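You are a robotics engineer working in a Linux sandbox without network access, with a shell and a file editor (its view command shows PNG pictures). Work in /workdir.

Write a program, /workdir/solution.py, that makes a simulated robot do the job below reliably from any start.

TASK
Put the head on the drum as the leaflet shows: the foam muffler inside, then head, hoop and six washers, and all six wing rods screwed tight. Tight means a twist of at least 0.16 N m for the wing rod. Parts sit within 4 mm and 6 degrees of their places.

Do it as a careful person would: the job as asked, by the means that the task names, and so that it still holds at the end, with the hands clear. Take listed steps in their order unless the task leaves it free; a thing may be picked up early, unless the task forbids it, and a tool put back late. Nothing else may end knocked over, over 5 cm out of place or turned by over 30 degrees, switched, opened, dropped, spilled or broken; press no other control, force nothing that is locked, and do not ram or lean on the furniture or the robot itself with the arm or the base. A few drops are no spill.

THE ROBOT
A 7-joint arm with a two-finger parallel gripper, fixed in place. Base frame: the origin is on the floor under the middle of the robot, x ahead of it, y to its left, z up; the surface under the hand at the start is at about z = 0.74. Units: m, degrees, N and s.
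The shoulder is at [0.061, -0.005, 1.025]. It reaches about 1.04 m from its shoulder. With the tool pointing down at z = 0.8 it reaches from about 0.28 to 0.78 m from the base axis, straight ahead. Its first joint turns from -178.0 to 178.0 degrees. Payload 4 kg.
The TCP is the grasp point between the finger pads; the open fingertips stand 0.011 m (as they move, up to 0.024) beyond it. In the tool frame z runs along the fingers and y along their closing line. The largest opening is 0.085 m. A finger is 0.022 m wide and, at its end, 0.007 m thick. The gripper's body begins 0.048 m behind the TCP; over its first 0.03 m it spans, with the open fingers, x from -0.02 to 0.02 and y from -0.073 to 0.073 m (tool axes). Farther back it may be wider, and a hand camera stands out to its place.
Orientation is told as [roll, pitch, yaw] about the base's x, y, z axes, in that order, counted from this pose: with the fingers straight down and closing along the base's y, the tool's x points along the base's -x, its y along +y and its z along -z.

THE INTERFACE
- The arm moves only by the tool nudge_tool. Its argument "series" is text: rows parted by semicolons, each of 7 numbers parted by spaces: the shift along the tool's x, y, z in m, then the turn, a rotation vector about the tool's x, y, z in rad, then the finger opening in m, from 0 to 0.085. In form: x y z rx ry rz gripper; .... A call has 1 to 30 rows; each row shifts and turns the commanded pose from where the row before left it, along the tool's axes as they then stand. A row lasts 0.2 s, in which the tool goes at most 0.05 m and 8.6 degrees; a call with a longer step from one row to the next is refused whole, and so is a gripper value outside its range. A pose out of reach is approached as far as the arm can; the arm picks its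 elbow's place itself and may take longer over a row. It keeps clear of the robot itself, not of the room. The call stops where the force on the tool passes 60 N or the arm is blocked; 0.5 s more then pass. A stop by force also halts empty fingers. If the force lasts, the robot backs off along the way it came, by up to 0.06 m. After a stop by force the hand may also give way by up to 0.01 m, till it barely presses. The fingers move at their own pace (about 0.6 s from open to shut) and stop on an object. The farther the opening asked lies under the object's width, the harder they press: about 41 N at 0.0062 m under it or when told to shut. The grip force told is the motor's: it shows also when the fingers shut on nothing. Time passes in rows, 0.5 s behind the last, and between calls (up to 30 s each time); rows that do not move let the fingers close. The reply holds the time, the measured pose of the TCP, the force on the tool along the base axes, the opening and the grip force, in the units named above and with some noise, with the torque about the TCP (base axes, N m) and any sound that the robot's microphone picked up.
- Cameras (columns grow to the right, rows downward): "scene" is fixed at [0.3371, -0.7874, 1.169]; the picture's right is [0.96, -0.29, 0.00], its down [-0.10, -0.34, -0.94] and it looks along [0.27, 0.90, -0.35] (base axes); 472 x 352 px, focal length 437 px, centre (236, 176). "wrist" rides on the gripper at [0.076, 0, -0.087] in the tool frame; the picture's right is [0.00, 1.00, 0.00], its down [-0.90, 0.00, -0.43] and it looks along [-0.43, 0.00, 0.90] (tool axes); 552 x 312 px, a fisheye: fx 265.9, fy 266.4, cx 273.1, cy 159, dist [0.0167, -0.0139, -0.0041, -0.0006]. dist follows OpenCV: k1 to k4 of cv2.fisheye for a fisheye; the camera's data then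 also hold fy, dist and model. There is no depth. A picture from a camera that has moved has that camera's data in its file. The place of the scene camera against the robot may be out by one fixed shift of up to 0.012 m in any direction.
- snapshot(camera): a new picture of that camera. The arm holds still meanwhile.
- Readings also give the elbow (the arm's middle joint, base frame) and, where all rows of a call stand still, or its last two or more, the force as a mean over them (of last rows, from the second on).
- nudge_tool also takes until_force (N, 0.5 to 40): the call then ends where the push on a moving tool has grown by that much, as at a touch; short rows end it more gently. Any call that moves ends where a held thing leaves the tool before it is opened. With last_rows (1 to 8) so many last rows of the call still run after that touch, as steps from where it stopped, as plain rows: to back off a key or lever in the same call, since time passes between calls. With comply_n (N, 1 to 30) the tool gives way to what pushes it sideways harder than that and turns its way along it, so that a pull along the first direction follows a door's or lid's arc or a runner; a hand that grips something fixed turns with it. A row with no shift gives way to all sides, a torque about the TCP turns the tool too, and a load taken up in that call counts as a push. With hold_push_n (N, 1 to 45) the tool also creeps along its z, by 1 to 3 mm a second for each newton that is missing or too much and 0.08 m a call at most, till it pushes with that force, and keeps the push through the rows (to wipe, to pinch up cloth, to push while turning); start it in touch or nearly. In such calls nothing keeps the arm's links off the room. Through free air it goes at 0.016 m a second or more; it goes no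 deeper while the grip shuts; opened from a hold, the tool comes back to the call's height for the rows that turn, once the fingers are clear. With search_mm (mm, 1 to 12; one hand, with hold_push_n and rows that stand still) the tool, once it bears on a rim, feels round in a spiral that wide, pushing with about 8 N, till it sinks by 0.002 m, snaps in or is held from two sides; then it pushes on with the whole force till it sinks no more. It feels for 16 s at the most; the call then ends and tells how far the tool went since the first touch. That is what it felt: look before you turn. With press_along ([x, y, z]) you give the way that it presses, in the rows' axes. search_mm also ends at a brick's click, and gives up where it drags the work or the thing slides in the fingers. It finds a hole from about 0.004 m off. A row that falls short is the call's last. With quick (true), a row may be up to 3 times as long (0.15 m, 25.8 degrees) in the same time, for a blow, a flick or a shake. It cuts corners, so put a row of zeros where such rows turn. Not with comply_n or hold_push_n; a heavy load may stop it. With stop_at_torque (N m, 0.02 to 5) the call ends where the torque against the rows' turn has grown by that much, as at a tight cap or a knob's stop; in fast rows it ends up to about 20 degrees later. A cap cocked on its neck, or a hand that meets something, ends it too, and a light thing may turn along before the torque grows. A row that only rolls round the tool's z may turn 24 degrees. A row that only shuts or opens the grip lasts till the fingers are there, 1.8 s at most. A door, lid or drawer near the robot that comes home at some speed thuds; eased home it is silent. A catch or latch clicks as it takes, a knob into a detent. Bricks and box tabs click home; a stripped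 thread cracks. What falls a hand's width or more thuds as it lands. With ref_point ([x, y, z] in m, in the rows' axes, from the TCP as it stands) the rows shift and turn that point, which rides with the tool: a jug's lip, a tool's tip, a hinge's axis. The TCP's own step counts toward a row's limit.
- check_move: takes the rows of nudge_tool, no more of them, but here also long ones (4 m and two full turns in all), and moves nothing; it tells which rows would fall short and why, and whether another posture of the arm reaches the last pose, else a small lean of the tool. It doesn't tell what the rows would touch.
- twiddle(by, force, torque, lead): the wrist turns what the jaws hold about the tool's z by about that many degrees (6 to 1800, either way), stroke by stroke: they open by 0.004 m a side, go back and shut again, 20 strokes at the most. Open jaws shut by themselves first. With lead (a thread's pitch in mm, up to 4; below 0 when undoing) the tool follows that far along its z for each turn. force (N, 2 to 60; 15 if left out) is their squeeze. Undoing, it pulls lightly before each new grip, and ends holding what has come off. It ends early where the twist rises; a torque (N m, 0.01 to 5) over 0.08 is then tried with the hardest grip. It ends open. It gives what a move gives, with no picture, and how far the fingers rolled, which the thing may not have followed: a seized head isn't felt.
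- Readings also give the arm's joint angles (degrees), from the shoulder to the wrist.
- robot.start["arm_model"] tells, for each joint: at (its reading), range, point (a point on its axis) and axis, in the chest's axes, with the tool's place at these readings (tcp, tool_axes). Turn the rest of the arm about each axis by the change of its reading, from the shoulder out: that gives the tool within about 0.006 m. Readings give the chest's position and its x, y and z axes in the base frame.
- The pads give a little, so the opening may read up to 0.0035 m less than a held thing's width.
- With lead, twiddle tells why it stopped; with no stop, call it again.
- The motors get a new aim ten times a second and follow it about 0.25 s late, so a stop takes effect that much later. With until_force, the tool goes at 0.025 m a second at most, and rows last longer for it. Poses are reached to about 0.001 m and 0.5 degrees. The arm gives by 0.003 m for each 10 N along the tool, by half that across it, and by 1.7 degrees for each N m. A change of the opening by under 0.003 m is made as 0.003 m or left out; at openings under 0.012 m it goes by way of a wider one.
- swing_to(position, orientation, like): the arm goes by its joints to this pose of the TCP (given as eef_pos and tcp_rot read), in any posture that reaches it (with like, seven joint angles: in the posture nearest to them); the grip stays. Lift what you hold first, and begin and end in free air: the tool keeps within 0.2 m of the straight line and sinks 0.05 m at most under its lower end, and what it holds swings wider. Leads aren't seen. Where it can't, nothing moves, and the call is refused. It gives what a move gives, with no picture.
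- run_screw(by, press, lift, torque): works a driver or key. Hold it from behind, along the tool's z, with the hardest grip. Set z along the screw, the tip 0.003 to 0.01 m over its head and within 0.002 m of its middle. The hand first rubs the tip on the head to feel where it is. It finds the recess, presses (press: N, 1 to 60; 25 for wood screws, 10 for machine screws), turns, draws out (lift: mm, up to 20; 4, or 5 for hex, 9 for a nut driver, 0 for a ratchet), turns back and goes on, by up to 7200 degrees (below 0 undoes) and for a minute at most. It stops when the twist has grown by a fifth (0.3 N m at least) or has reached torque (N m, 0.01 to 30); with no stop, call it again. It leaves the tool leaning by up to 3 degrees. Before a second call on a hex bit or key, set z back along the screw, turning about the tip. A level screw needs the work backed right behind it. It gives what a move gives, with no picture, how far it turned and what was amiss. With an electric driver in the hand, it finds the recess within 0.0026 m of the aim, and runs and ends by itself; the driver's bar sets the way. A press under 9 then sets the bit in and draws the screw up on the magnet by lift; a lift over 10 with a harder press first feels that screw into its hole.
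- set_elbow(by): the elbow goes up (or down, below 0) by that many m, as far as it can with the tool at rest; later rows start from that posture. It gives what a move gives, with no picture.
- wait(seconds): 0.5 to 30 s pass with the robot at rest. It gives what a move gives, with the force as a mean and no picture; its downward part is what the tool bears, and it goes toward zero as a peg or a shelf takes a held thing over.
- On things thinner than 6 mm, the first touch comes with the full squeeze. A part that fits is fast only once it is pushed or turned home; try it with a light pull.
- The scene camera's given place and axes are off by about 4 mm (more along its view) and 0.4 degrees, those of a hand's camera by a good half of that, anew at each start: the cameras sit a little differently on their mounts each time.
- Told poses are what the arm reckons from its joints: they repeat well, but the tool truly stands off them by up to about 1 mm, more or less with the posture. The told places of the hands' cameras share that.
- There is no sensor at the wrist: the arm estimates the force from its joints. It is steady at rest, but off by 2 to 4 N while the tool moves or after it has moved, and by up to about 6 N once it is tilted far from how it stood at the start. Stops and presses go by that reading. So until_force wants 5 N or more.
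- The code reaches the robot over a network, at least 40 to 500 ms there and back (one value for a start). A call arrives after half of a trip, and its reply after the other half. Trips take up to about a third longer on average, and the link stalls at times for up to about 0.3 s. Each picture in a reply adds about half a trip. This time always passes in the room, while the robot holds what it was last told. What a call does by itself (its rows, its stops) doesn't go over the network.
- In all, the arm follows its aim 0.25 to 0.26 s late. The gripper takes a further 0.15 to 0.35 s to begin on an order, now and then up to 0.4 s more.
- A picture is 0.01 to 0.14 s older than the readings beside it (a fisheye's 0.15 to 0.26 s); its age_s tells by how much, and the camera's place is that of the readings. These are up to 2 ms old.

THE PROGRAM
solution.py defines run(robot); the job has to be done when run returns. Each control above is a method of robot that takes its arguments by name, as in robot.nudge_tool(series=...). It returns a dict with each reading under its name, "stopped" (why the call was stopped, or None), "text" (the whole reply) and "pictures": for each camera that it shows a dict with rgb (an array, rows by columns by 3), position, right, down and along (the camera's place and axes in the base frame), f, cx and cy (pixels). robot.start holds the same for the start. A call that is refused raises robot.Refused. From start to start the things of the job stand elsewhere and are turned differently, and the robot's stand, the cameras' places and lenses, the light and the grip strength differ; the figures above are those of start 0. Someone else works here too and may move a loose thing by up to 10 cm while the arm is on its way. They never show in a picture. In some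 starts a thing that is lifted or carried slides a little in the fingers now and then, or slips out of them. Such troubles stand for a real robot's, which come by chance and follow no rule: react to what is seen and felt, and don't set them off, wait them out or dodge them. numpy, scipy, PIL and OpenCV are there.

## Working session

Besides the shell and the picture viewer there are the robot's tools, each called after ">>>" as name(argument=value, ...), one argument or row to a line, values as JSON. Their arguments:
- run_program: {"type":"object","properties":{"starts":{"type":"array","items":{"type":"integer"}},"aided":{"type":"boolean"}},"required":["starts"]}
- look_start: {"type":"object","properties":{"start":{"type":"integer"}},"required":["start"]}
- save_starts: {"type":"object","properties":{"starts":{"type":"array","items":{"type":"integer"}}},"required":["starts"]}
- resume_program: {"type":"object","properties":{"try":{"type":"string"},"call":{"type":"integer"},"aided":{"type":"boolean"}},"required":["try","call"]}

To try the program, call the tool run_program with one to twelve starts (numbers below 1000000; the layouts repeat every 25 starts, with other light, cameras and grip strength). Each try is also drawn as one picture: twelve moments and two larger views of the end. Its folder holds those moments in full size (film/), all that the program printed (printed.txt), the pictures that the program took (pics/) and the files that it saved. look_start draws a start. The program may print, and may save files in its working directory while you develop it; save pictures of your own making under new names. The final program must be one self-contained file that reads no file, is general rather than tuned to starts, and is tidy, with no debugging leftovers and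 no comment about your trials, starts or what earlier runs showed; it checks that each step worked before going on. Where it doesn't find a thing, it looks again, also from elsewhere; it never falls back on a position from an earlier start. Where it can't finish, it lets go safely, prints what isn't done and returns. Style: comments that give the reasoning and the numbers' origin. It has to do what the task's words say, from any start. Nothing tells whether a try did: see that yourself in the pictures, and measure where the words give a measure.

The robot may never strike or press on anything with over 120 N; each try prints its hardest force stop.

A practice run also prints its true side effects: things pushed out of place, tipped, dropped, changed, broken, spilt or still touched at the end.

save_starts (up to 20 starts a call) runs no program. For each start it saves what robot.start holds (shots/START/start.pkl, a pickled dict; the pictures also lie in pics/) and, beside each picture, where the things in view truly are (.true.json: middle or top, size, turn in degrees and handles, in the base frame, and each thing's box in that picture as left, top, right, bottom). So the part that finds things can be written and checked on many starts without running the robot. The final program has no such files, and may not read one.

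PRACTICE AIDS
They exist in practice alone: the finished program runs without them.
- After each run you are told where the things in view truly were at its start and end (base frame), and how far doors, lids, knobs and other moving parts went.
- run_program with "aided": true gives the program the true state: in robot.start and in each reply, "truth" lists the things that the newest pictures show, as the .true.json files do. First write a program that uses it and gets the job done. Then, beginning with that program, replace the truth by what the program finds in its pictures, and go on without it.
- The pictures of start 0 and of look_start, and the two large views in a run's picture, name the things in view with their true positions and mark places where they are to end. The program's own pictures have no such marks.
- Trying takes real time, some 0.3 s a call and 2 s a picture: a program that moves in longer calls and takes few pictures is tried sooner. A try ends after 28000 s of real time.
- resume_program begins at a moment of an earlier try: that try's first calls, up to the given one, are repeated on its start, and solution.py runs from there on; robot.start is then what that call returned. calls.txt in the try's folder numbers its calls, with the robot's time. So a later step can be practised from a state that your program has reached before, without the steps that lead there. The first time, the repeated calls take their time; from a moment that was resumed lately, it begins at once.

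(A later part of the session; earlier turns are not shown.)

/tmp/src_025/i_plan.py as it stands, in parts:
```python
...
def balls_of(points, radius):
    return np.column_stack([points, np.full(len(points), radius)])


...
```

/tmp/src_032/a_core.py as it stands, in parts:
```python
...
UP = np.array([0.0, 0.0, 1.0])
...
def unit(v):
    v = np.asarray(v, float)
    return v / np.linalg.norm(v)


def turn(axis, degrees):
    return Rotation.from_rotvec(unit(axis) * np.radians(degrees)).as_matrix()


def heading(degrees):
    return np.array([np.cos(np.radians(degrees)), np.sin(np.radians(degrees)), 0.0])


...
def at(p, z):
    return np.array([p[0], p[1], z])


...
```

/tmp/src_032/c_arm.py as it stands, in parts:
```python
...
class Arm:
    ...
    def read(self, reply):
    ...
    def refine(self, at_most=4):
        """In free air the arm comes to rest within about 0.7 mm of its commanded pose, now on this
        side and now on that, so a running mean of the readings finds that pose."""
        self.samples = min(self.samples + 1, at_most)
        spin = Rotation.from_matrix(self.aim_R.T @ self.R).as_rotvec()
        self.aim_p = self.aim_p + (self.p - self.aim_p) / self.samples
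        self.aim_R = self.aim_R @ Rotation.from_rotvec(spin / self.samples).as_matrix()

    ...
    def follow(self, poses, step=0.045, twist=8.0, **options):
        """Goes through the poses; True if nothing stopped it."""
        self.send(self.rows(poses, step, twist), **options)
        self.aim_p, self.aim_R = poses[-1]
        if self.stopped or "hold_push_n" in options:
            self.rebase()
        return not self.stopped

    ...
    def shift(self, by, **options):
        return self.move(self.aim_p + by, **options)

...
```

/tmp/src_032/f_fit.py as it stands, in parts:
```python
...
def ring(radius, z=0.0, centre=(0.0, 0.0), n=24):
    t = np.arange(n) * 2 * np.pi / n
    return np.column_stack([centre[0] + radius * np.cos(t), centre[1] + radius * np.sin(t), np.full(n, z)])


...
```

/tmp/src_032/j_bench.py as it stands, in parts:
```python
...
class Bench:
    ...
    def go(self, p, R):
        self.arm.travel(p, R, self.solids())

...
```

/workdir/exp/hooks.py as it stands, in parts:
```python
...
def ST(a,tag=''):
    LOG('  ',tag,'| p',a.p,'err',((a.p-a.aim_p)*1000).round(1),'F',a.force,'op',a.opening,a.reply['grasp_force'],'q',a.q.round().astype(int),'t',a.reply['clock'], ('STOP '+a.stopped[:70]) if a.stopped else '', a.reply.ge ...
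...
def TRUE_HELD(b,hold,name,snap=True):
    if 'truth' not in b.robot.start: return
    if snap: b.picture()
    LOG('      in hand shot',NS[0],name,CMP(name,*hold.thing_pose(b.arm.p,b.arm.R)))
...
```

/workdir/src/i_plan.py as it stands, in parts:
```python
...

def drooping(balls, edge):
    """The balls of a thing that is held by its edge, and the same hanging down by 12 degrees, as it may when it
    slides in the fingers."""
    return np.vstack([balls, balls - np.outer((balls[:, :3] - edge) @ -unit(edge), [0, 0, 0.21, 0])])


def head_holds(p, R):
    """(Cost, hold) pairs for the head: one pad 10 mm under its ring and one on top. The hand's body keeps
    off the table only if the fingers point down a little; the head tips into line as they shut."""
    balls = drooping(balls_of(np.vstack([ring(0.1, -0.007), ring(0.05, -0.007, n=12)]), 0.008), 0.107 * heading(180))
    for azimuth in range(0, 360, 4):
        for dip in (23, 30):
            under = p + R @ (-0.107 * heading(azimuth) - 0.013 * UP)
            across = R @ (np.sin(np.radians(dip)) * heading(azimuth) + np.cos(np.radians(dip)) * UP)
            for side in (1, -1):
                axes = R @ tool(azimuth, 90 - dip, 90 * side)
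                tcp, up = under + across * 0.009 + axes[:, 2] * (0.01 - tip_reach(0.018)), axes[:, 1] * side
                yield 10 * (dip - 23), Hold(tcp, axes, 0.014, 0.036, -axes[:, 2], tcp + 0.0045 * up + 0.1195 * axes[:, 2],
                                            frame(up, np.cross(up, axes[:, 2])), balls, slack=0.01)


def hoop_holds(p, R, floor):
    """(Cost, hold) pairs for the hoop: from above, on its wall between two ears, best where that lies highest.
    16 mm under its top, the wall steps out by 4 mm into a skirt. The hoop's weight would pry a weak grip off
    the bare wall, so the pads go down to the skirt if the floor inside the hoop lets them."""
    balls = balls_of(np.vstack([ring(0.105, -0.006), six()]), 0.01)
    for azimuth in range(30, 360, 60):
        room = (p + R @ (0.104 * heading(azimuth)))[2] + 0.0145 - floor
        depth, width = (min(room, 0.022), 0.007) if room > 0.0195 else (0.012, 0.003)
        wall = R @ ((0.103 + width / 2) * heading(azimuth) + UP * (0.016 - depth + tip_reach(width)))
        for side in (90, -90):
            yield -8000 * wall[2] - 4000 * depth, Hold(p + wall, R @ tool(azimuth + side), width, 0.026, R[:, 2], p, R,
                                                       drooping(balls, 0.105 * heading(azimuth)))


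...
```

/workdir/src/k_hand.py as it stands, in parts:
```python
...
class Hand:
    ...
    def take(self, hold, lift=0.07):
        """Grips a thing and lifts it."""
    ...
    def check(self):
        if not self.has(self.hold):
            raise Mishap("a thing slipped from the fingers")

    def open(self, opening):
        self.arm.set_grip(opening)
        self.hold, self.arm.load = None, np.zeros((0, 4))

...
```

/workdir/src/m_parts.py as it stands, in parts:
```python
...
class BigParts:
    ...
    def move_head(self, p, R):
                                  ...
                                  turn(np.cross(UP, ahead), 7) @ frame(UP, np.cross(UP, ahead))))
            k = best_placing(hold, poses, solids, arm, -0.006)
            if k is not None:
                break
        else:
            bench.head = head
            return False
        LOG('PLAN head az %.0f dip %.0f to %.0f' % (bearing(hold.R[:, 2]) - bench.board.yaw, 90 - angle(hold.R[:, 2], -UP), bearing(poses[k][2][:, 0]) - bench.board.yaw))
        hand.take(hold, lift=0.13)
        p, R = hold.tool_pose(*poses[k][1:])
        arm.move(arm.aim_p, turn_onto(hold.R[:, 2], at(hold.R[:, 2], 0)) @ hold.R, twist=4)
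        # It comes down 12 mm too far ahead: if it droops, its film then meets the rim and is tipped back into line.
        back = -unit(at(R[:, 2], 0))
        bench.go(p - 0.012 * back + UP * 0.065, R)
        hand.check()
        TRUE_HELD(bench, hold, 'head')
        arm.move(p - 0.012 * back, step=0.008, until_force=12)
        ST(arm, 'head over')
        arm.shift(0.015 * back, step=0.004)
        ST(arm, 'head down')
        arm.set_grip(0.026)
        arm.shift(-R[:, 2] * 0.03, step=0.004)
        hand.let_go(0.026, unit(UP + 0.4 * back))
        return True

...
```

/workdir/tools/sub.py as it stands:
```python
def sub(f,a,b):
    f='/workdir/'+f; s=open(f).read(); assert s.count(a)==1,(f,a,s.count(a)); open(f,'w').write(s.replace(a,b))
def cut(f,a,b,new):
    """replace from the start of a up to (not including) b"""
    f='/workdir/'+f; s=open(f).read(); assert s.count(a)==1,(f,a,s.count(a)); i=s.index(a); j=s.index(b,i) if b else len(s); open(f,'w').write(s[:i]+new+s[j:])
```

```bash
cd /workdir && cat runs/038_start263/log.txt | cut -c1-160
```

```text
   start | p [0.6044 0.0791 0.8868] err [0. 0. 0.] F [-11.9 -10.3   8.4] op 0.0128 41.7 q [-15  61  10 124  63 -94  90] t 197.5  
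      [('drum head', [0.684, 0.157, 0.855], 18), ('foam muffler', [0.696, 0.168, 0.796], 0), ('drum shell', [0.696, 0.168, 0.791], 0)]
   up | p [0.6042 0.0826 1.0529] err [ 5.7  8.9 -3.9] F [-2.   0.4 -0.2] op 0.0096 42.1 q [-13  32  12 126  68 -80  66] t 202.7  
      [('drum head', [0.657, 0.132, 0.97], 53), ('foam muffler', [0.694, 0.167, 0.803], 18), ('drum shell', [0.696, 0.168, 0.791], 0)]
   over | p [0.6972 0.1736 1.0428] err [ 5.1  9.9 -7.2] F [-1.9 -2.  -1.2] op 0.0096 41.9 q [  0  38   8 112  55 -68  63] t 204.1  
      [('drum head', [0.747, 0.222, 0.958], 56), ('foam muffler', [0.694, 0.167, 0.803], 18), ('drum shell', [0.696, 0.168, 0.791], 0)]
   arc 55 | p [0.6968 0.1723 0.9954] err [ 4.7  8.6 -6.8] F [ 0.1 -1.   0.3] op 0.0096 42.1 q [  0  45   7 113  52 -72  69] t 206.0  
      [('drum head', [0.747, 0.22, 0.91], 56), ('foam muffler', [0.694, 0.167, 0.803], 18), ('drum shell', [0.696, 0.168, 0.791], 0)]
   arc 47 | p [0.6787 0.1555 0.9798] err [ 4.5  8.3 -3.6] F [ 0.8 -0.9  2.3] op 0.0096 41.8 q [ -3  47   8 117  53 -78  73] t 207.7  
      [('drum head', [0.732, 0.206, 0.898], 53), ('foam muffler', [0.694, 0.167, 0.803], 18), ('drum shell', [0.696, 0.168, 0.791], 0)]
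   arc 39 | p [0.662  0.1392 0.9599] err [ 3.7  6.7 -1.7] F [-2.6 -3.3  8.2] op 0.0104 42.3 q [ -5  50   8 119  54 -82  77] t 209.3  
      [('drum head', [0.724, 0.198, 0.888], 44), ('foam muffler', [0.694, 0.167, 0.803], 18), ('drum shell', [0.696, 0.168, 0.791], 0)]
   arc 31 | p [0.6483 0.1276 0.9334] err [ 3.7  7.7 -3.7] F [-1.7 -0.3  4.1] op 0.012 41.4 q [ -7  53   8 120  56 -86  80] t 211.1  
      [('drum head', [0.719, 0.194, 0.875], 34), ('foam muffler', [0.694, 0.167, 0.803], 18), ('drum shell', [0.696, 0.168, 0.791], 0)]
   arc 23 | p [0.6367 0.117  0.9055] err [ 3.3  7.4 -5. ] F [ 0.2 -0.5  4. ] op 0.0124 42.2 q [ -9  57   9 121  57 -89  84] t 212.8  
      [('drum head', [0.715, 0.19, 0.862], 25), ('foam muffler', [0.694, 0.167, 0.803], 18), ('drum shell', [0.696, 0.168, 0.791], 0)]
   arc 15 | p [0.6282 0.109  0.8779] err [ 3.2  7.1 -4.4] F [-0.9  0.7  3.6] op 0.0128 41.7 q [ -9  62  10 121  57 -92  87] t 214.4  
      [('drum head', [0.71, 0.186, 0.848], 16), ('foam muffler', [0.694, 0.167, 0.803], 18), ('drum shell', [0.696, 0.168, 0.791], 0)]
   arc 7 | p [0.6228 0.1041 0.8492] err [ 3.3  7.3 -3.8] F [0.7 1.3 3.9] op 0.0132 41.6 q [-10  66   9 120  58 -94  90] t 216.1  
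      [('drum head', [0.708, 0.184, 0.834], 8), ('foam muffler', [0.694, 0.167, 0.803], 18), ('drum shell', [0.696, 0.168, 0.791], 0)]
   down | p [0.6116 0.0938 0.849 ] err [ 3.1  7.2 -4. ] F [-0.6  0.9  3.9] op 0.0132 41.5 q [-12  67  10 121  60 -96  92] t 217.8  
      [('drum head', [0.697, 0.173, 0.835], 7), ('foam muffler', [0.694, 0.167, 0.803], 18), ('drum shell', [0.696, 0.168, 0.791], 0)]
   end | p [0.5758 0.0607 0.8984] err [ 2.9  6.9 -4.2] F [-1.3  0.1  1.6] op 0.0264 0.0 q [-16  58  15 128  68 -97  90] t 223.2  
      [('drum head', [0.697, 0.173, 0.834], 1), ('foam muffler', [0.694, 0.167, 0.803], 17), ('drum shell', [0.696, 0.168, 0.791], 0)]
```

```bash
cd /workdir && python3 - <<'E'
exec(open('/workdir/tools/sub.py').read())
cut('src/i_plan.py','def drooping(','def head_holds','''def drooping(balls, edge, angles):
    """The balls of a thing that is held by its edge, hanging down from there by each of these angles."""
    return np.vstack([np.column_stack([edge + (balls[:, :3] - edge) @ turn(np.cross(edge, UP), droop).T, balls[:, 3]])
                      for droop in angles])


''')
sub('src/i_plan.py','''    balls = drooping(balls_of(np.vstack([ring(0.1, -0.007), ring(0.05, -0.007, n=12)]), 0.008), 0.107 * heading(180))
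''','''    balls = drooping(balls_of(np.vstack([ring(0.1, -0.007), ring(0.05, -0.007, n=12)]), 0.008), 0.107 * heading(180),
                     (0, 23, 46))       # only friction keeps it level; if it slides, it ends up held by its ring's wall
''')
sub('src/i_plan.py','drooping(balls, 0.105 * heading(azimuth)))','drooping(balls, 0.105 * heading(azimuth), (0, 12)))')
sub('src/m_parts.py','hand.take(hold, lift=0.13)','hand.take(hold, lift=0.2)')
cut('src/m_parts.py','        # It comes down 12 mm too far ahead','        ST(arm, \'head down\')','''        # It comes down on an arc about the far rim, 12 mm too far ahead: if it droops, its film meets the rim
        # and is tipped back into line.
        back = -unit(at(R[:, 2], 0))
        chords = [heading(slope) - heading(7) for slope in range(55, 0, -8)]
        arc = [(p + 0.214 * (c * back + s * UP) - (0.012 + 0.013 * s) * back, R) for c, s, _ in chords]
        bench.go(*arc[0])
        hand.check()
        TRUE_HELD(bench, hold, 'head')
        arm.follow(arc, step=0.012)
        arm.refine()
        ST(arm, 'head over')
        arm.shift(0.015 * back, step=0.004)
''')
E
python3 - <<'E'
exec(open('/workdir/tools/lib.py').read())
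print(drooping(np.array([[.1,0,0,.008]]),0.107*heading(180),(0,23,46)))
E
sed -n '/def move_head/,/return True/p' src/m_parts.py | tail -24; tools/mk.sh k6
```

```text
[[ 0.1     0.      0.      0.008 ]
 [ 0.0835  0.     -0.0809  0.008 ]
 [ 0.0368  0.     -0.1489  0.008 ]]
        else:
            bench.head = head
            return False
        LOG('PLAN head az %.0f dip %.0f to %.0f' % (bearing(hold.R[:, 2]) - bench.board.yaw, 90 - angle(hold.R[:, 2], -UP), bearing(poses[k][2][:, 0]) - bench.board.yaw))
        hand.take(hold, lift=0.2)
        p, R = hold.tool_pose(*poses[k][1:])
        arm.move(arm.aim_p, turn_onto(hold.R[:, 2], at(hold.R[:, 2], 0)) @ hold.R, twist=4)
        # It comes down on an arc about the far rim, 12 mm too far ahead: if it droops, its film meets the rim
        # and is tipped back into line.
        back = -unit(at(R[:, 2], 0))
        chords = [heading(slope) - heading(7) for slope in range(55, 0, -8)]
        arc = [(p + 0.214 * (c * back + s * UP) - (0.012 + 0.013 * s) * back, R) for c, s, _ in chords]
        bench.go(*arc[0])
        hand.check()
        TRUE_HELD(bench, hold, 'head')
        arm.follow(arc, step=0.012)
        arm.refine()
        ST(arm, 'head over')
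        arm.shift(0.015 * back, step=0.004)
        ST(arm, 'head down')
        arm.set_grip(0.026)
        arm.shift(-R[:, 2] * 0.03, step=0.004)
        hand.let_go(0.026, unit(UP + 0.4 * back))
        return True
```

>>> run_program(
  starts=[305,306,283,288,290,299],
  aided=true,
)

```text
start 305: the program ran to its end; ended at 341 s after 244 calls; force stops 0; side effects: none; picture: runs/039_start305/film.png
truly, at the start (base frame, m): drum head middle [0.226, 0.806, 0.794], turned -45.0 degrees; foam muffler middle [0.409, 0.4, 0.784], turned -135.0 degrees; sleeve washer middle [0.446, 0.354, 0.773], turned -45.0 degrees; drum hoop middle [0.646, 0.391, 0.769], turned -45.0 degrees; sleeve washer middle [0.478, 0.322, 0.773], turned -45.0 degrees; sleeve washer middle [0.542, 0.259, 0.773], turned -45.0 degrees; sleeve washer middle [0.51, 0.291, 0.773], turned -45.0 degrees; sleeve washer middle [0.573, 0.227, 0.773], turned -45.0 degrees; sleeve washer middle [0.605, 0.195, 0.773], turned -45.0 degrees; wing rod middle [0.118, 0.655, 0.789], turned -58.0 degrees; wing rod middle [0.037, 0.701, 0.751], turned -23.0 degrees; wing rod middle [0.071, 0.622, 0.747], turned 70.0 degrees; wing rod middle [0.183, 0.534, 0.747], turned -74.0 degrees; wing rod middle [0.194, 0.656, 0.761], turned -148.0 degrees
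truly, at the end (base frame, m): drum head middle [0.445, 0.607, 0.824], turned -31.0 degrees; sleeve washer middle [0.446, 0.354, 0.773], turned -45.0 degrees; drum hoop middle [0.646, 0.391, 0.769], turned -45.0 degrees; sleeve washer middle [0.478, 0.322, 0.773], turned -45.0 degrees; sleeve washer middle [0.542, 0.259, 0.773], turned -45.0 degrees; sleeve washer middle [0.51, 0.291, 0.773], turned -45.0 degrees; sleeve washer middle [0.573, 0.227, 0.773], turned -45.0 degrees; sleeve washer middle [0.605, 0.195, 0.773], turned -45.0 degrees; wing rod middle [0.118, 0.655, 0.789], turned -58.0 degrees; wing rod middle [0.012, 0.731, 0.747], turned 15.0 degrees; wing rod middle [0.071, 0.622, 0.747], turned 70.0 degrees; wing rod middle [0.183, 0.534, 0.747], turned -74.0 degrees; wing rod middle [0.017, 0.803, 0.757], turned 25.0 degrees; wing rod middle [0.194, 0.656, 0.761], turned -148.0 degrees; drum shell middle [0.444, 0.607, 0.791], turned -45.0 degrees; drum work board middle [0.419, 0.582, 0.769], turned -45.0 degrees

start 306: the program ran to its end; ended at 602 s after 327 calls; force stops 0; side effects: none; picture: runs/039_start306/film.png
truly, at the start (base frame, m): drum head middle [0.806, -0.226, 0.794], turned -135.0 degrees; foam muffler middle [0.534, -0.172, 0.77], turned 3.0 degrees; sleeve washer middle [0.354, -0.446, 0.773], turned -135.0 degrees; drum hoop middle [0.391, -0.646, 0.769], turned -135.0 degrees; sleeve washer middle [0.322, -0.478, 0.773], turned -135.0 degrees; sleeve washer middle [0.259, -0.542, 0.773], turned -135.0 degrees; sleeve washer middle [0.291, -0.51, 0.773], turned -135.0 degrees; sleeve washer middle [0.227, -0.573, 0.773], turned -135.0 degrees; sleeve washer middle [0.195, -0.605, 0.773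], turned -135.0 degrees; wing rod middle [0.594, -0.083, 0.747], turned 108.0 degrees; wing rod middle [0.71, 0.017, 0.747], turned -68.0 degrees; wing rod middle [0.735, -0.066, 0.79], turned -45.0 degrees; wing rod middle [0.602, -0.199, 0.79], turned -45.0 degrees
truly, at the end (base frame, m): drum head middle [0.856, -0.221, 0.795], turned -139.0 degrees; foam muffler middle [0.607, -0.444, 0.796], turned -12.0 degrees; sleeve washer middle [0.354, -0.446, 0.773], turned -135.0 degrees; drum hoop middle [0.391, -0.646, 0.769], turned -135.0 degrees; sleeve washer middle [0.323, -0.478, 0.773], turned -135.0 degrees; sleeve washer middle [0.259, -0.542, 0.773], turned -135.0 degrees; sleeve washer middle [0.291, -0.51, 0.773], turned -135.0 degrees; sleeve washer middle [0.227, -0.573, 0.773], turned -135.0 degrees; sleeve washer middle [0.195, -0.605, 0.773], turned -135.0 degrees; wing rod middle [0.594, -0.083, 0.747], turned 108.0 degrees; wing rod middle [0.71, 0.017, 0.747], turned -68.0 degrees; wing rod middle [0.735, -0.066, 0.79], turned -45.0 degrees; wing rod middle [0.602, -0.199, 0.79], turned -45.0 degrees; wing rod middle [0.661, -0.071, 0.747], turned -87.0 degrees; wing rod middle [0.591, -0.15, 0.747], turned 104.0 degrees; drum work board middle [0.582, -0.419, 0.769], turned -135.0 degrees
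FAILED the head is not on the shell

start 283: the program ran to its end; ended at 652 s after 318 calls; force stops 0; side effects: none; picture: runs/039_start283/film.png
truly, at the start (base frame, m): drum head middle [0.73, 0.16, 0.794], turned -90.0 degrees; foam muffler middle [0.506, -0.25, 0.77], turned -49.0 degrees; sleeve washer middle [0.566, -0.315, 0.773], turned -90.0 degrees; drum hoop middle [0.733, -0.43, 0.769], turned -90.0 degrees; sleeve washer middle [0.566, -0.36, 0.773], turned -90.0 degrees; sleeve washer middle [0.566, -0.45, 0.773], turned -90.0 degrees; sleeve washer middle [0.566, -0.405, 0.773], turned -90.0 degrees; sleeve washer middle [0.566, -0.495, 0.773], turned -90.0 degrees; sleeve washer middle [0.566, -0.54, 0.773], turned -90.0 degrees; wing rod middle [0.464, 0.197, 0.747], turned 4.0 degrees; wing rod middle [0.466, 0.263, 0.747], turned 97.0 degrees; wing rod middle [0.504, 0.264, 0.747], turned 102.0 degrees; wing rod middle [0.487, -0.039, 0.747], turned -48.0 degrees; wing rod middle [0.516, 0.219, 0.75], turned -107.0 degrees; wing rod middle [0.566, 0.082, 0.79], turned 0.0 degrees; purple towel middle [0.536, 0.422, 0.761], its own corners [[0.524, 0.338, 0.744], [0.46, 0.408, 0.745], [0.437, 0.558, 0.719], [0.713, 0.48, 0.748]], 35% lying open
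truly, at the end (base frame, m): drum head middle [0.743, 0.192, 0.794], turned -88.0 degrees; foam muffler middle [0.743, -0.134, 0.796], turned -34.0 degrees; sleeve washer middle [0.566, -0.315, 0.773], turned -90.0 degrees; drum hoop middle [0.733, -0.43, 0.769], turned -90.0 degrees; sleeve washer middle [0.566, -0.36, 0.773], turned -90.0 degrees; sleeve washer middle [0.566, -0.45, 0.773], turned -90.0 degrees; sleeve washer middle [0.566, -0.405, 0.773], turned -90.0 degrees; sleeve washer middle [0.566, -0.495, 0.773], turned -90.0 degrees; sleeve washer middle [0.566, -0.54, 0.773], turned -90.0 degrees; wing rod middle [0.464, 0.197, 0.747], turned 4.0 degrees; wing rod middle [0.466, 0.263, 0.747], turned 97.0 degrees; wing rod middle [0.504, 0.264, 0.747], turned 102.0 degrees; wing rod middle [0.487, -0.039, 0.747], turned -48.0 degrees; wing rod middle [0.515, 0.219, 0.75], turned -107.0 degrees; wing rod middle [0.566, 0.082, 0.79], turned 0.0 degrees; drum work board middle [0.708, -0.135, 0.769], turned -90.0 degrees
FAILED the head is not on the shell

start 288: the program ran to its end; ended at 599 s after 325 calls; force stops 0; side effects: none; picture: runs/039_start288/film.png
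truly, at the start (base frame, m): drum head middle [0.68, 0.46, 0.794], turned -90.0 degrees; foam muffler middle [0.437, 0.048, 0.77], turned 75.0 degrees; sleeve washer middle [0.516, -0.015, 0.773], turned -90.0 degrees; drum hoop middle [0.683, -0.13, 0.769], turned -90.0 degrees; sleeve washer middle [0.516, -0.06, 0.773], turned -90.0 degrees; sleeve washer middle [0.516, -0.15, 0.773], turned -90.0 degrees; sleeve washer middle [0.516, -0.105, 0.773], turned -90.0 degrees; sleeve washer middle [0.516, -0.195, 0.773], turned -90.0 degrees; sleeve washer middle [0.516, -0.24, 0.773], turned -90.0 degrees; wing rod middle [0.459, 0.454, 0.746], turned 143.0 degrees; wing rod middle [0.459, 0.589, 0.747], turned 31.0 degrees; wing rod middle [0.455, 0.513, 0.747], turned -95.0 degrees; wing rod middle [0.455, 0.335, 0.747], turned -72.0 degrees; wing rod middle [0.458, 0.422, 0.747], turned -90.0 degrees; wing rod middle [0.516, 0.382, 0.79], turned 0.0 degrees
truly, at the end (base frame, m): drum head middle [0.689, 0.475, 0.794], turned -88.0 degrees; foam muffler middle [0.693, 0.165, 0.796], turned 105.0 degrees; sleeve washer middle [0.516, -0.015, 0.773], turned -90.0 degrees; drum hoop middle [0.683, -0.13, 0.769], turned -90.0 degrees; sleeve washer middle [0.516, -0.06, 0.773], turned -90.0 degrees; sleeve washer middle [0.516, -0.15, 0.773], turned -90.0 degrees; sleeve washer middle [0.516, -0.105, 0.773], turned -90.0 degrees; sleeve washer middle [0.516, -0.195, 0.773], turned -90.0 degrees; sleeve washer middle [0.516, -0.24, 0.773], turned -90.0 degrees; wing rod middle [0.459, 0.454, 0.746], turned 143.0 degrees; wing rod middle [0.459, 0.589, 0.747], turned 31.0 degrees; wing rod middle [0.455, 0.513, 0.747], turned -95.0 degrees; wing rod middle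 [0.455, 0.335, 0.747], turned -72.0 degrees; wing rod middle [0.458, 0.422, 0.747], turned -90.0 degrees; wing rod middle [0.516, 0.382, 0.79], turned 0.0 degrees; drum work board middle [0.658, 0.165, 0.769], turned -90.0 degrees
FAILED the head is not on the shell

start 290: the program ran to its end; ended at 311 s after 212 calls; force stops 0; side effects: none; picture: runs/039_start290/film.png
truly, at the start (base frame, m): drum head middle [0.68, 0.46, 0.794], turned -90.0 degrees; foam muffler middle [0.526, 0.065, 0.784], turned -90.0 degrees; sleeve washer middle [0.516, -0.015, 0.773], turned -90.0 degrees; drum hoop middle [0.683, -0.13, 0.769], turned -90.0 degrees; sleeve washer middle [0.516, -0.06, 0.773], turned -90.0 degrees; sleeve washer middle [0.516, -0.15, 0.773], turned -90.0 degrees; sleeve washer middle [0.516, -0.105, 0.773], turned -90.0 degrees; sleeve washer middle [0.516, -0.195, 0.773], turned -90.0 degrees; sleeve washer middle [0.516, -0.24, 0.773], turned -90.0 degrees; wing rod middle [0.429, 0.509, 0.746], turned -177.0 degrees; wing rod middle [0.497, 0.532, 0.789], turned 83.0 degrees; wing rod middle [0.47, 0.565, 0.748], turned -139.0 degrees; wing rod middle [0.598, 0.323, 0.761], turned -108.0 degrees; wing rod middle [0.45, 0.501, 0.747], turned 6.0 degrees; wing rod middle [0.469, 0.417, 0.747], turned 6.0 degrees; drum work board middle [0.658, 0.165, 0.769], turned -90.0 degrees
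truly, at the end (base frame, m): drum head middle [0.692, 0.165, 0.824], turned -80.0 degrees; sleeve washer middle [0.516, -0.015, 0.773], turned -90.0 degrees; drum hoop middle [0.683, -0.13, 0.769], turned -90.0 degrees; sleeve washer middle [0.516, -0.06, 0.773], turned -90.0 degrees; sleeve washer middle [0.516, -0.15, 0.773], turned -90.0 degrees; sleeve washer middle [0.516, -0.105, 0.773], turned -90.0 degrees; sleeve washer middle [0.516, -0.195, 0.773], turned -90.0 degrees; sleeve washer middle [0.516, -0.24, 0.773], turned -90.0 degrees; wing rod middle [0.429, 0.509, 0.746], turned -177.0 degrees; wing rod middle [0.497, 0.532, 0.789], turned 83.0 degrees; wing rod middle [0.469, 0.565, 0.748], turned -139.0 degrees; wing rod middle [0.598, 0.323, 0.761], turned -108.0 degrees; wing rod middle [0.45, 0.501, 0.747], turned 6.0 degrees; wing rod middle [0.469, 0.417, 0.747], turned 6.0 degrees; drum shell middle [0.693, 0.165, 0.791], turned -90.0 degrees; drum work board middle [0.658, 0.165, 0.769], turned -90.0 degrees

start 299: the program ran to its end; ended at 608 s after 303 calls; force stops 0; side effects: none; picture: runs/039_start299/film.png
truly, at the start (base frame, m): drum head middle [0.73, 0.31, 0.794], turned -90.0 degrees; foam muffler middle [0.512, -0.097, 0.777], turned 150.0 degrees; sleeve washer middle [0.566, -0.165, 0.773], turned -90.0 degrees; drum hoop middle [0.733, -0.28, 0.769], turned -90.0 degrees; sleeve washer middle [0.566, -0.21, 0.773], turned -90.0 degrees; sleeve washer middle [0.566, -0.3, 0.773], turned -90.0 degrees; sleeve washer middle [0.566, -0.255, 0.773], turned -90.0 degrees; sleeve washer middle [0.566, -0.345, 0.773], turned -90.0 degrees; sleeve washer middle [0.566, -0.39, 0.773], turned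 -90.0 degrees; wing rod middle [0.539, 0.366, 0.772], turned -63.0 degrees; wing rod middle [0.555, 0.473, 0.746], turned 142.0 degrees; wing rod middle [0.45, 0.42, 0.747], turned -24.0 degrees; wing rod middle [0.633, 0.169, 0.761], turned -8.0 degrees; wing rod middle [0.457, 0.234, 0.747], turned 108.0 degrees; wing rod middle [0.511, 0.215, 0.751], turned -176.0 degrees; drum work board middle [0.708, 0.015, 0.769], turned -90.0 degrees
truly, at the end (base frame, m): drum head middle [0.689, 0.18, 0.786], turned 43.0 degrees; foam muffler middle [0.75, -0.015, 0.796], turned -116.0 degrees; sleeve washer middle [0.566, -0.165, 0.773], turned -90.0 degrees; drum hoop middle [0.733, -0.28, 0.769], turned -90.0 degrees; sleeve washer middle [0.566, -0.21, 0.773], turned -90.0 degrees; sleeve washer middle [0.566, -0.3, 0.773], turned -90.0 degrees; sleeve washer middle [0.566, -0.255, 0.773], turned -90.0 degrees; sleeve washer middle [0.566, -0.345, 0.773], turned -90.0 degrees; sleeve washer middle [0.566, -0.39, 0.773], turned -90.0 degrees; wing rod middle [0.539, 0.366, 0.772], turned -64.0 degrees; wing rod middle [0.555, 0.473, 0.746], turned 142.0 degrees; wing rod middle [0.45, 0.42, 0.747], turned -24.0 degrees; wing rod middle [0.599, 0.149, 0.761], turned -11.0 degrees; wing rod middle [0.457, 0.234, 0.747], turned 108.0 degrees; wing rod middle [0.512, 0.215, 0.75], turned -176.0 degrees; drum shell middle [0.75, -0.016, 0.791], turned -89.0 degrees
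FAILED a part of the drum is not in sight
```

```bash
cd /workdir; for d in runs/039_*; do echo $d; sed -n '/== head/,$p' $d/log.txt | grep -E "PLAN head|in hand|head down|shoved|MISHAP|SWING|rows|DONE" | sed 's/  */ /g' | cut -c1-150; done
```

```text
runs/039_start283
PLAN head az 60 dip 23 to 43
MISHAP there is no way to a place t 214.2
PLAN head az 60 dip 23 to 43
MISHAP there is no way to a place t 275.1
PLAN head az 60 dip 23 to 43
MISHAP there is no way to a place t 333.9
PLAN head az 60 dip 23 to 43
MISHAP there is no way to a place t 393.4
PLAN head az 60 dip 23 to 43
MISHAP there is no way to a place t 453.0
PLAN head az 60 dip 23 to 43
MISHAP there is no way to a place t 512.9
 rows 25 False gave [ -2. 40. -25. 71. 21. 61. -15.] plan [ -3. 40. -26. 72. 20. 60. -15.] elbow [ 3. 39. -16. 72. 13. 60. -10.] plan [ -0. 39. -20. 7
PLAN head az 60 dip 23 to 43
MISHAP there is no way to a place t 574.0
PLAN head az 60 dip 23 to 43
MISHAP there is no way to a place t 633.5
runs/039_start288
PLAN head az 60 dip 23 to 43
 rows 25 False gave [ 42. 49. 49. 116. 58. -82. 48.] plan [ 44. 50. 50. 116. 57. -83. 48.] elbow [ 22. 41. 17. 116. 61. -62. 60.] plan [ 20. 41. 14. 1
MISHAP there is no way to a place t 204.3
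 rows 25 False gave [ 50. 43. 30. 72. -27. 48. 14.] plan [ 51. 43. 32. 74. -30. 47. 17.] elbow [ 46. 42. 21. 71. -18. 46. 9.] plan [ 42. 40. 14. 73. -
PLAN head az 60 dip 23 to 43
 rows 25 False gave [ 38. 45. 40. 116. 59. -75. 52.] plan [ 38. 46. 41. 116. 59. -76. 52.] elbow [ 24. 41. 19. 116. 61. -62. 60.] plan [ 23. 41. 17. 1
MISHAP there is no way to a place t 258.0
 rows 25 False gave [ 50. 43. 31. 73. -28. 47. 15.] plan [ 51. 43. 32. 73. -30. 47. 17.] elbow [ 46. 42. 21. 73. -19. 45. 10.] plan [ 45. 41. 20. 73. 
PLAN head az 60 dip 23 to 43
 rows 25 False gave [ 38. 46. 40. 116. 59. -75. 52.] plan [ 38. 46. 41. 116. 59. -76. 52.] elbow [ 23. 41. 18. 115. 61. -62. 60.] plan [ 22. 41. 17. 1
MISHAP there is no way to a place t 311.1
 rows 25 False gave [ 49. 43. 28. 71. -25. 48. 13.] plan [ 51. 43. 32. 73. -30. 47. 17.] elbow [ 45. 42. 20. 70. -17. 47. 8.] plan [ 42. 41. 14. 73. -
PLAN head az 60 dip 23 to 43
 rows 25 False gave [ 38. 46. 40. 115. 59. -75. 51.] plan [ 39. 46. 41. 116. 59. -76. 51.] elbow [ 25. 41. 20. 115. 61. -63. 59.] plan [ 23. 41. 17. 1
MISHAP there is no way to a place t 364.2
PLAN head az 60 dip 23 to 43
MISHAP there is no way to a place t 418.3
PLAN head az 60 dip 23 to 43
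MISHAP there is no way to a place t 472.7
PLAN head az 60 dip 23 to 43
MISHAP there is no way to a place t 525.0
PLAN head az 60 dip 23 to 43
MISHAP there is no way to a place t 578.7
runs/039_start290
PLAN head az 60 dip 30 to 43
 rows 25 False gave [ 43. 44. 47. 112. 66. -70. 42.] plan [ 45. 45. 50. 113. 65. -72. 41.] elbow [ 25. 38. 18. 112. 69. -52. 50.] plan [ 26. 38. 20. 1
MISHAP there is no way to a place t 221.3
 rows 25 False gave [ 50. 43. 30. 72. -26. 48. 14.] plan [ 50. 42. 31. 74. -29. 46. 16.] elbow [ 45. 42. 20. 72. -17. 46. 8.] plan [ 44. 41. 19. 73. -
PLAN head az 64 dip 30 to 77
 in hand shot 35 head true-model [ 2. 0.5 -0.9] tilt 8/7.0 yaw -6.9
 head down | p [0.6661 0.049 0.8537] err [-0.5 0.6 0.5] F [-3.8 -1.9 1.3] op 0.0137 26.2 q [ -17 74 16 70 -88 102 -124] t 283.5 
===== DONE t 310.4 cpu 35
runs/039_start299
PLAN head az 64 dip 30 to 43
MISHAP there is no way to a place t 233.1
PLAN head az 60 dip 30 to 43
MISHAP there is no way to a place t 298.4
PLAN head az 60 dip 30 to 43
MISHAP there is no way to a place t 366.5
PLAN head az 60 dip 30 to 43
MISHAP there is no way to a place t 433.1
 rows 25 False gave [-46. 16. -34. 119. -11. 28. 44.] plan [-46. 16. -34. 119. -10. 28. 43.] elbow [-20. 13. -2. 120. -29. 31. 61.] plan [-32. 14. -16
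 rows 25 False gave [ 21. 13. 38. 115. -15. 43. 17.] plan [ -4. 12. 7. 114. -3. 42. 5.] elbow [ 21. 14. 38. 115. -15. 44. 17.] plan [ -4. 12. 7. 114. 
 rows 25 False gave [-20. 50. 30. 52. -30. 73. 37.] plan [-20. 50. 31. 53. -31. 73. 38.] elbow [-22. 49. 24. 52. -24. 72. 35.] plan [-24. 48. 19. 53. 
runs/039_start305
PLAN head az 63 dip 23 to 77
 in hand shot 43 head true-model [ 1.3 -1.7 -4.1] tilt 10/7.0 yaw -2.7
 head down | p [0.5075 0.5083 0.8542] err [-2. 1. 0.6] F [-3.6 0.9 1.1] op 0.0132 40.6 q [ 19 82 -8 47 -71 90 -141] t 315.3 
===== DONE t 340.5 cpu 44
runs/039_start306
PLAN head az 65 dip 30 to 43
MISHAP there is no way to a place t 196.3
PLAN head az 53 dip 30 to 30
 rows 25 False gave [ -8. 49. 53. 107. 65. -75. 37.] plan [ -8. 49. 53. 107. 65. -75. 36.] elbow [-32. 39. 14. 106. 73. -51. 47.] plan [-29. 40. 17. 1
MISHAP there is no way to a place t 253.5
 rows 25 False gave [ -6. 46. 30. 65. -29. 52. 19.] plan [ -6. 46. 32. 66. -33. 51. 22.] elbow [ -9. 46. 24. 65. -23. 50. 16.] plan [-14. 44. 14. 66. 
 rows 25 False gave [ -2. 55. 26. 46. -22. 59. 2.] plan [ -2. 54. 26. 47. -22. 58. 3.] elbow [ -6. 54. 16. 46. -12. 58. -2.] plan [ -6. 54. 14. 47. -1
PLAN head az 53 dip 30 to 30
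MISHAP there is no way to a place t 308.5
PLAN head az 53 dip 30 to 30
MISHAP there is no way to a place t 367.6
PLAN head az 53 dip 30 to 30
 rows 25 False gave [ -8. 48. 49. 105. 65. -70. 36.] plan [ -7. 49. 51. 105. 65. -71. 35.] elbow [-30. 40. 13. 104. 72. -48. 46.] plan [-29. 40. 15. 1
MISHAP there is no way to a place t 426.0
 rows 25 False gave [ -7. 49. 28. 60. -27. 53. 16.] plan [ -6. 49. 32. 62. -33. 53. 20.] elbow [-12. 48. 18. 60. -18. 52. 11.] plan [-13. 47. 15. 61. 
PLAN head az 53 dip 23 to 30
MISHAP there is no way to a place t 479.0
PLAN head az 53 dip 23 to 30
 rows 25 False gave [-11. 50. 44. 108. 57. -75. 44.] plan [-11. 51. 45. 107. 57. -76. 44.] elbow [-27. 44. 20. 107. 62. -60. 54.] plan [-30. 44. 15. 1
MISHAP there is no way to a place t 535.7
 rows 25 False gave [ -7. 50. 29. 57. -28. 56. 16.] plan [ -6. 50. 32. 59. -32. 54. 19.] elbow [-11. 49. 19. 56. -18. 54. 11.] plan [-11. 48. 20. 59. 
PLAN head az 63 dip 30 to 43
MISHAP there is no way to a place t 584.7
```

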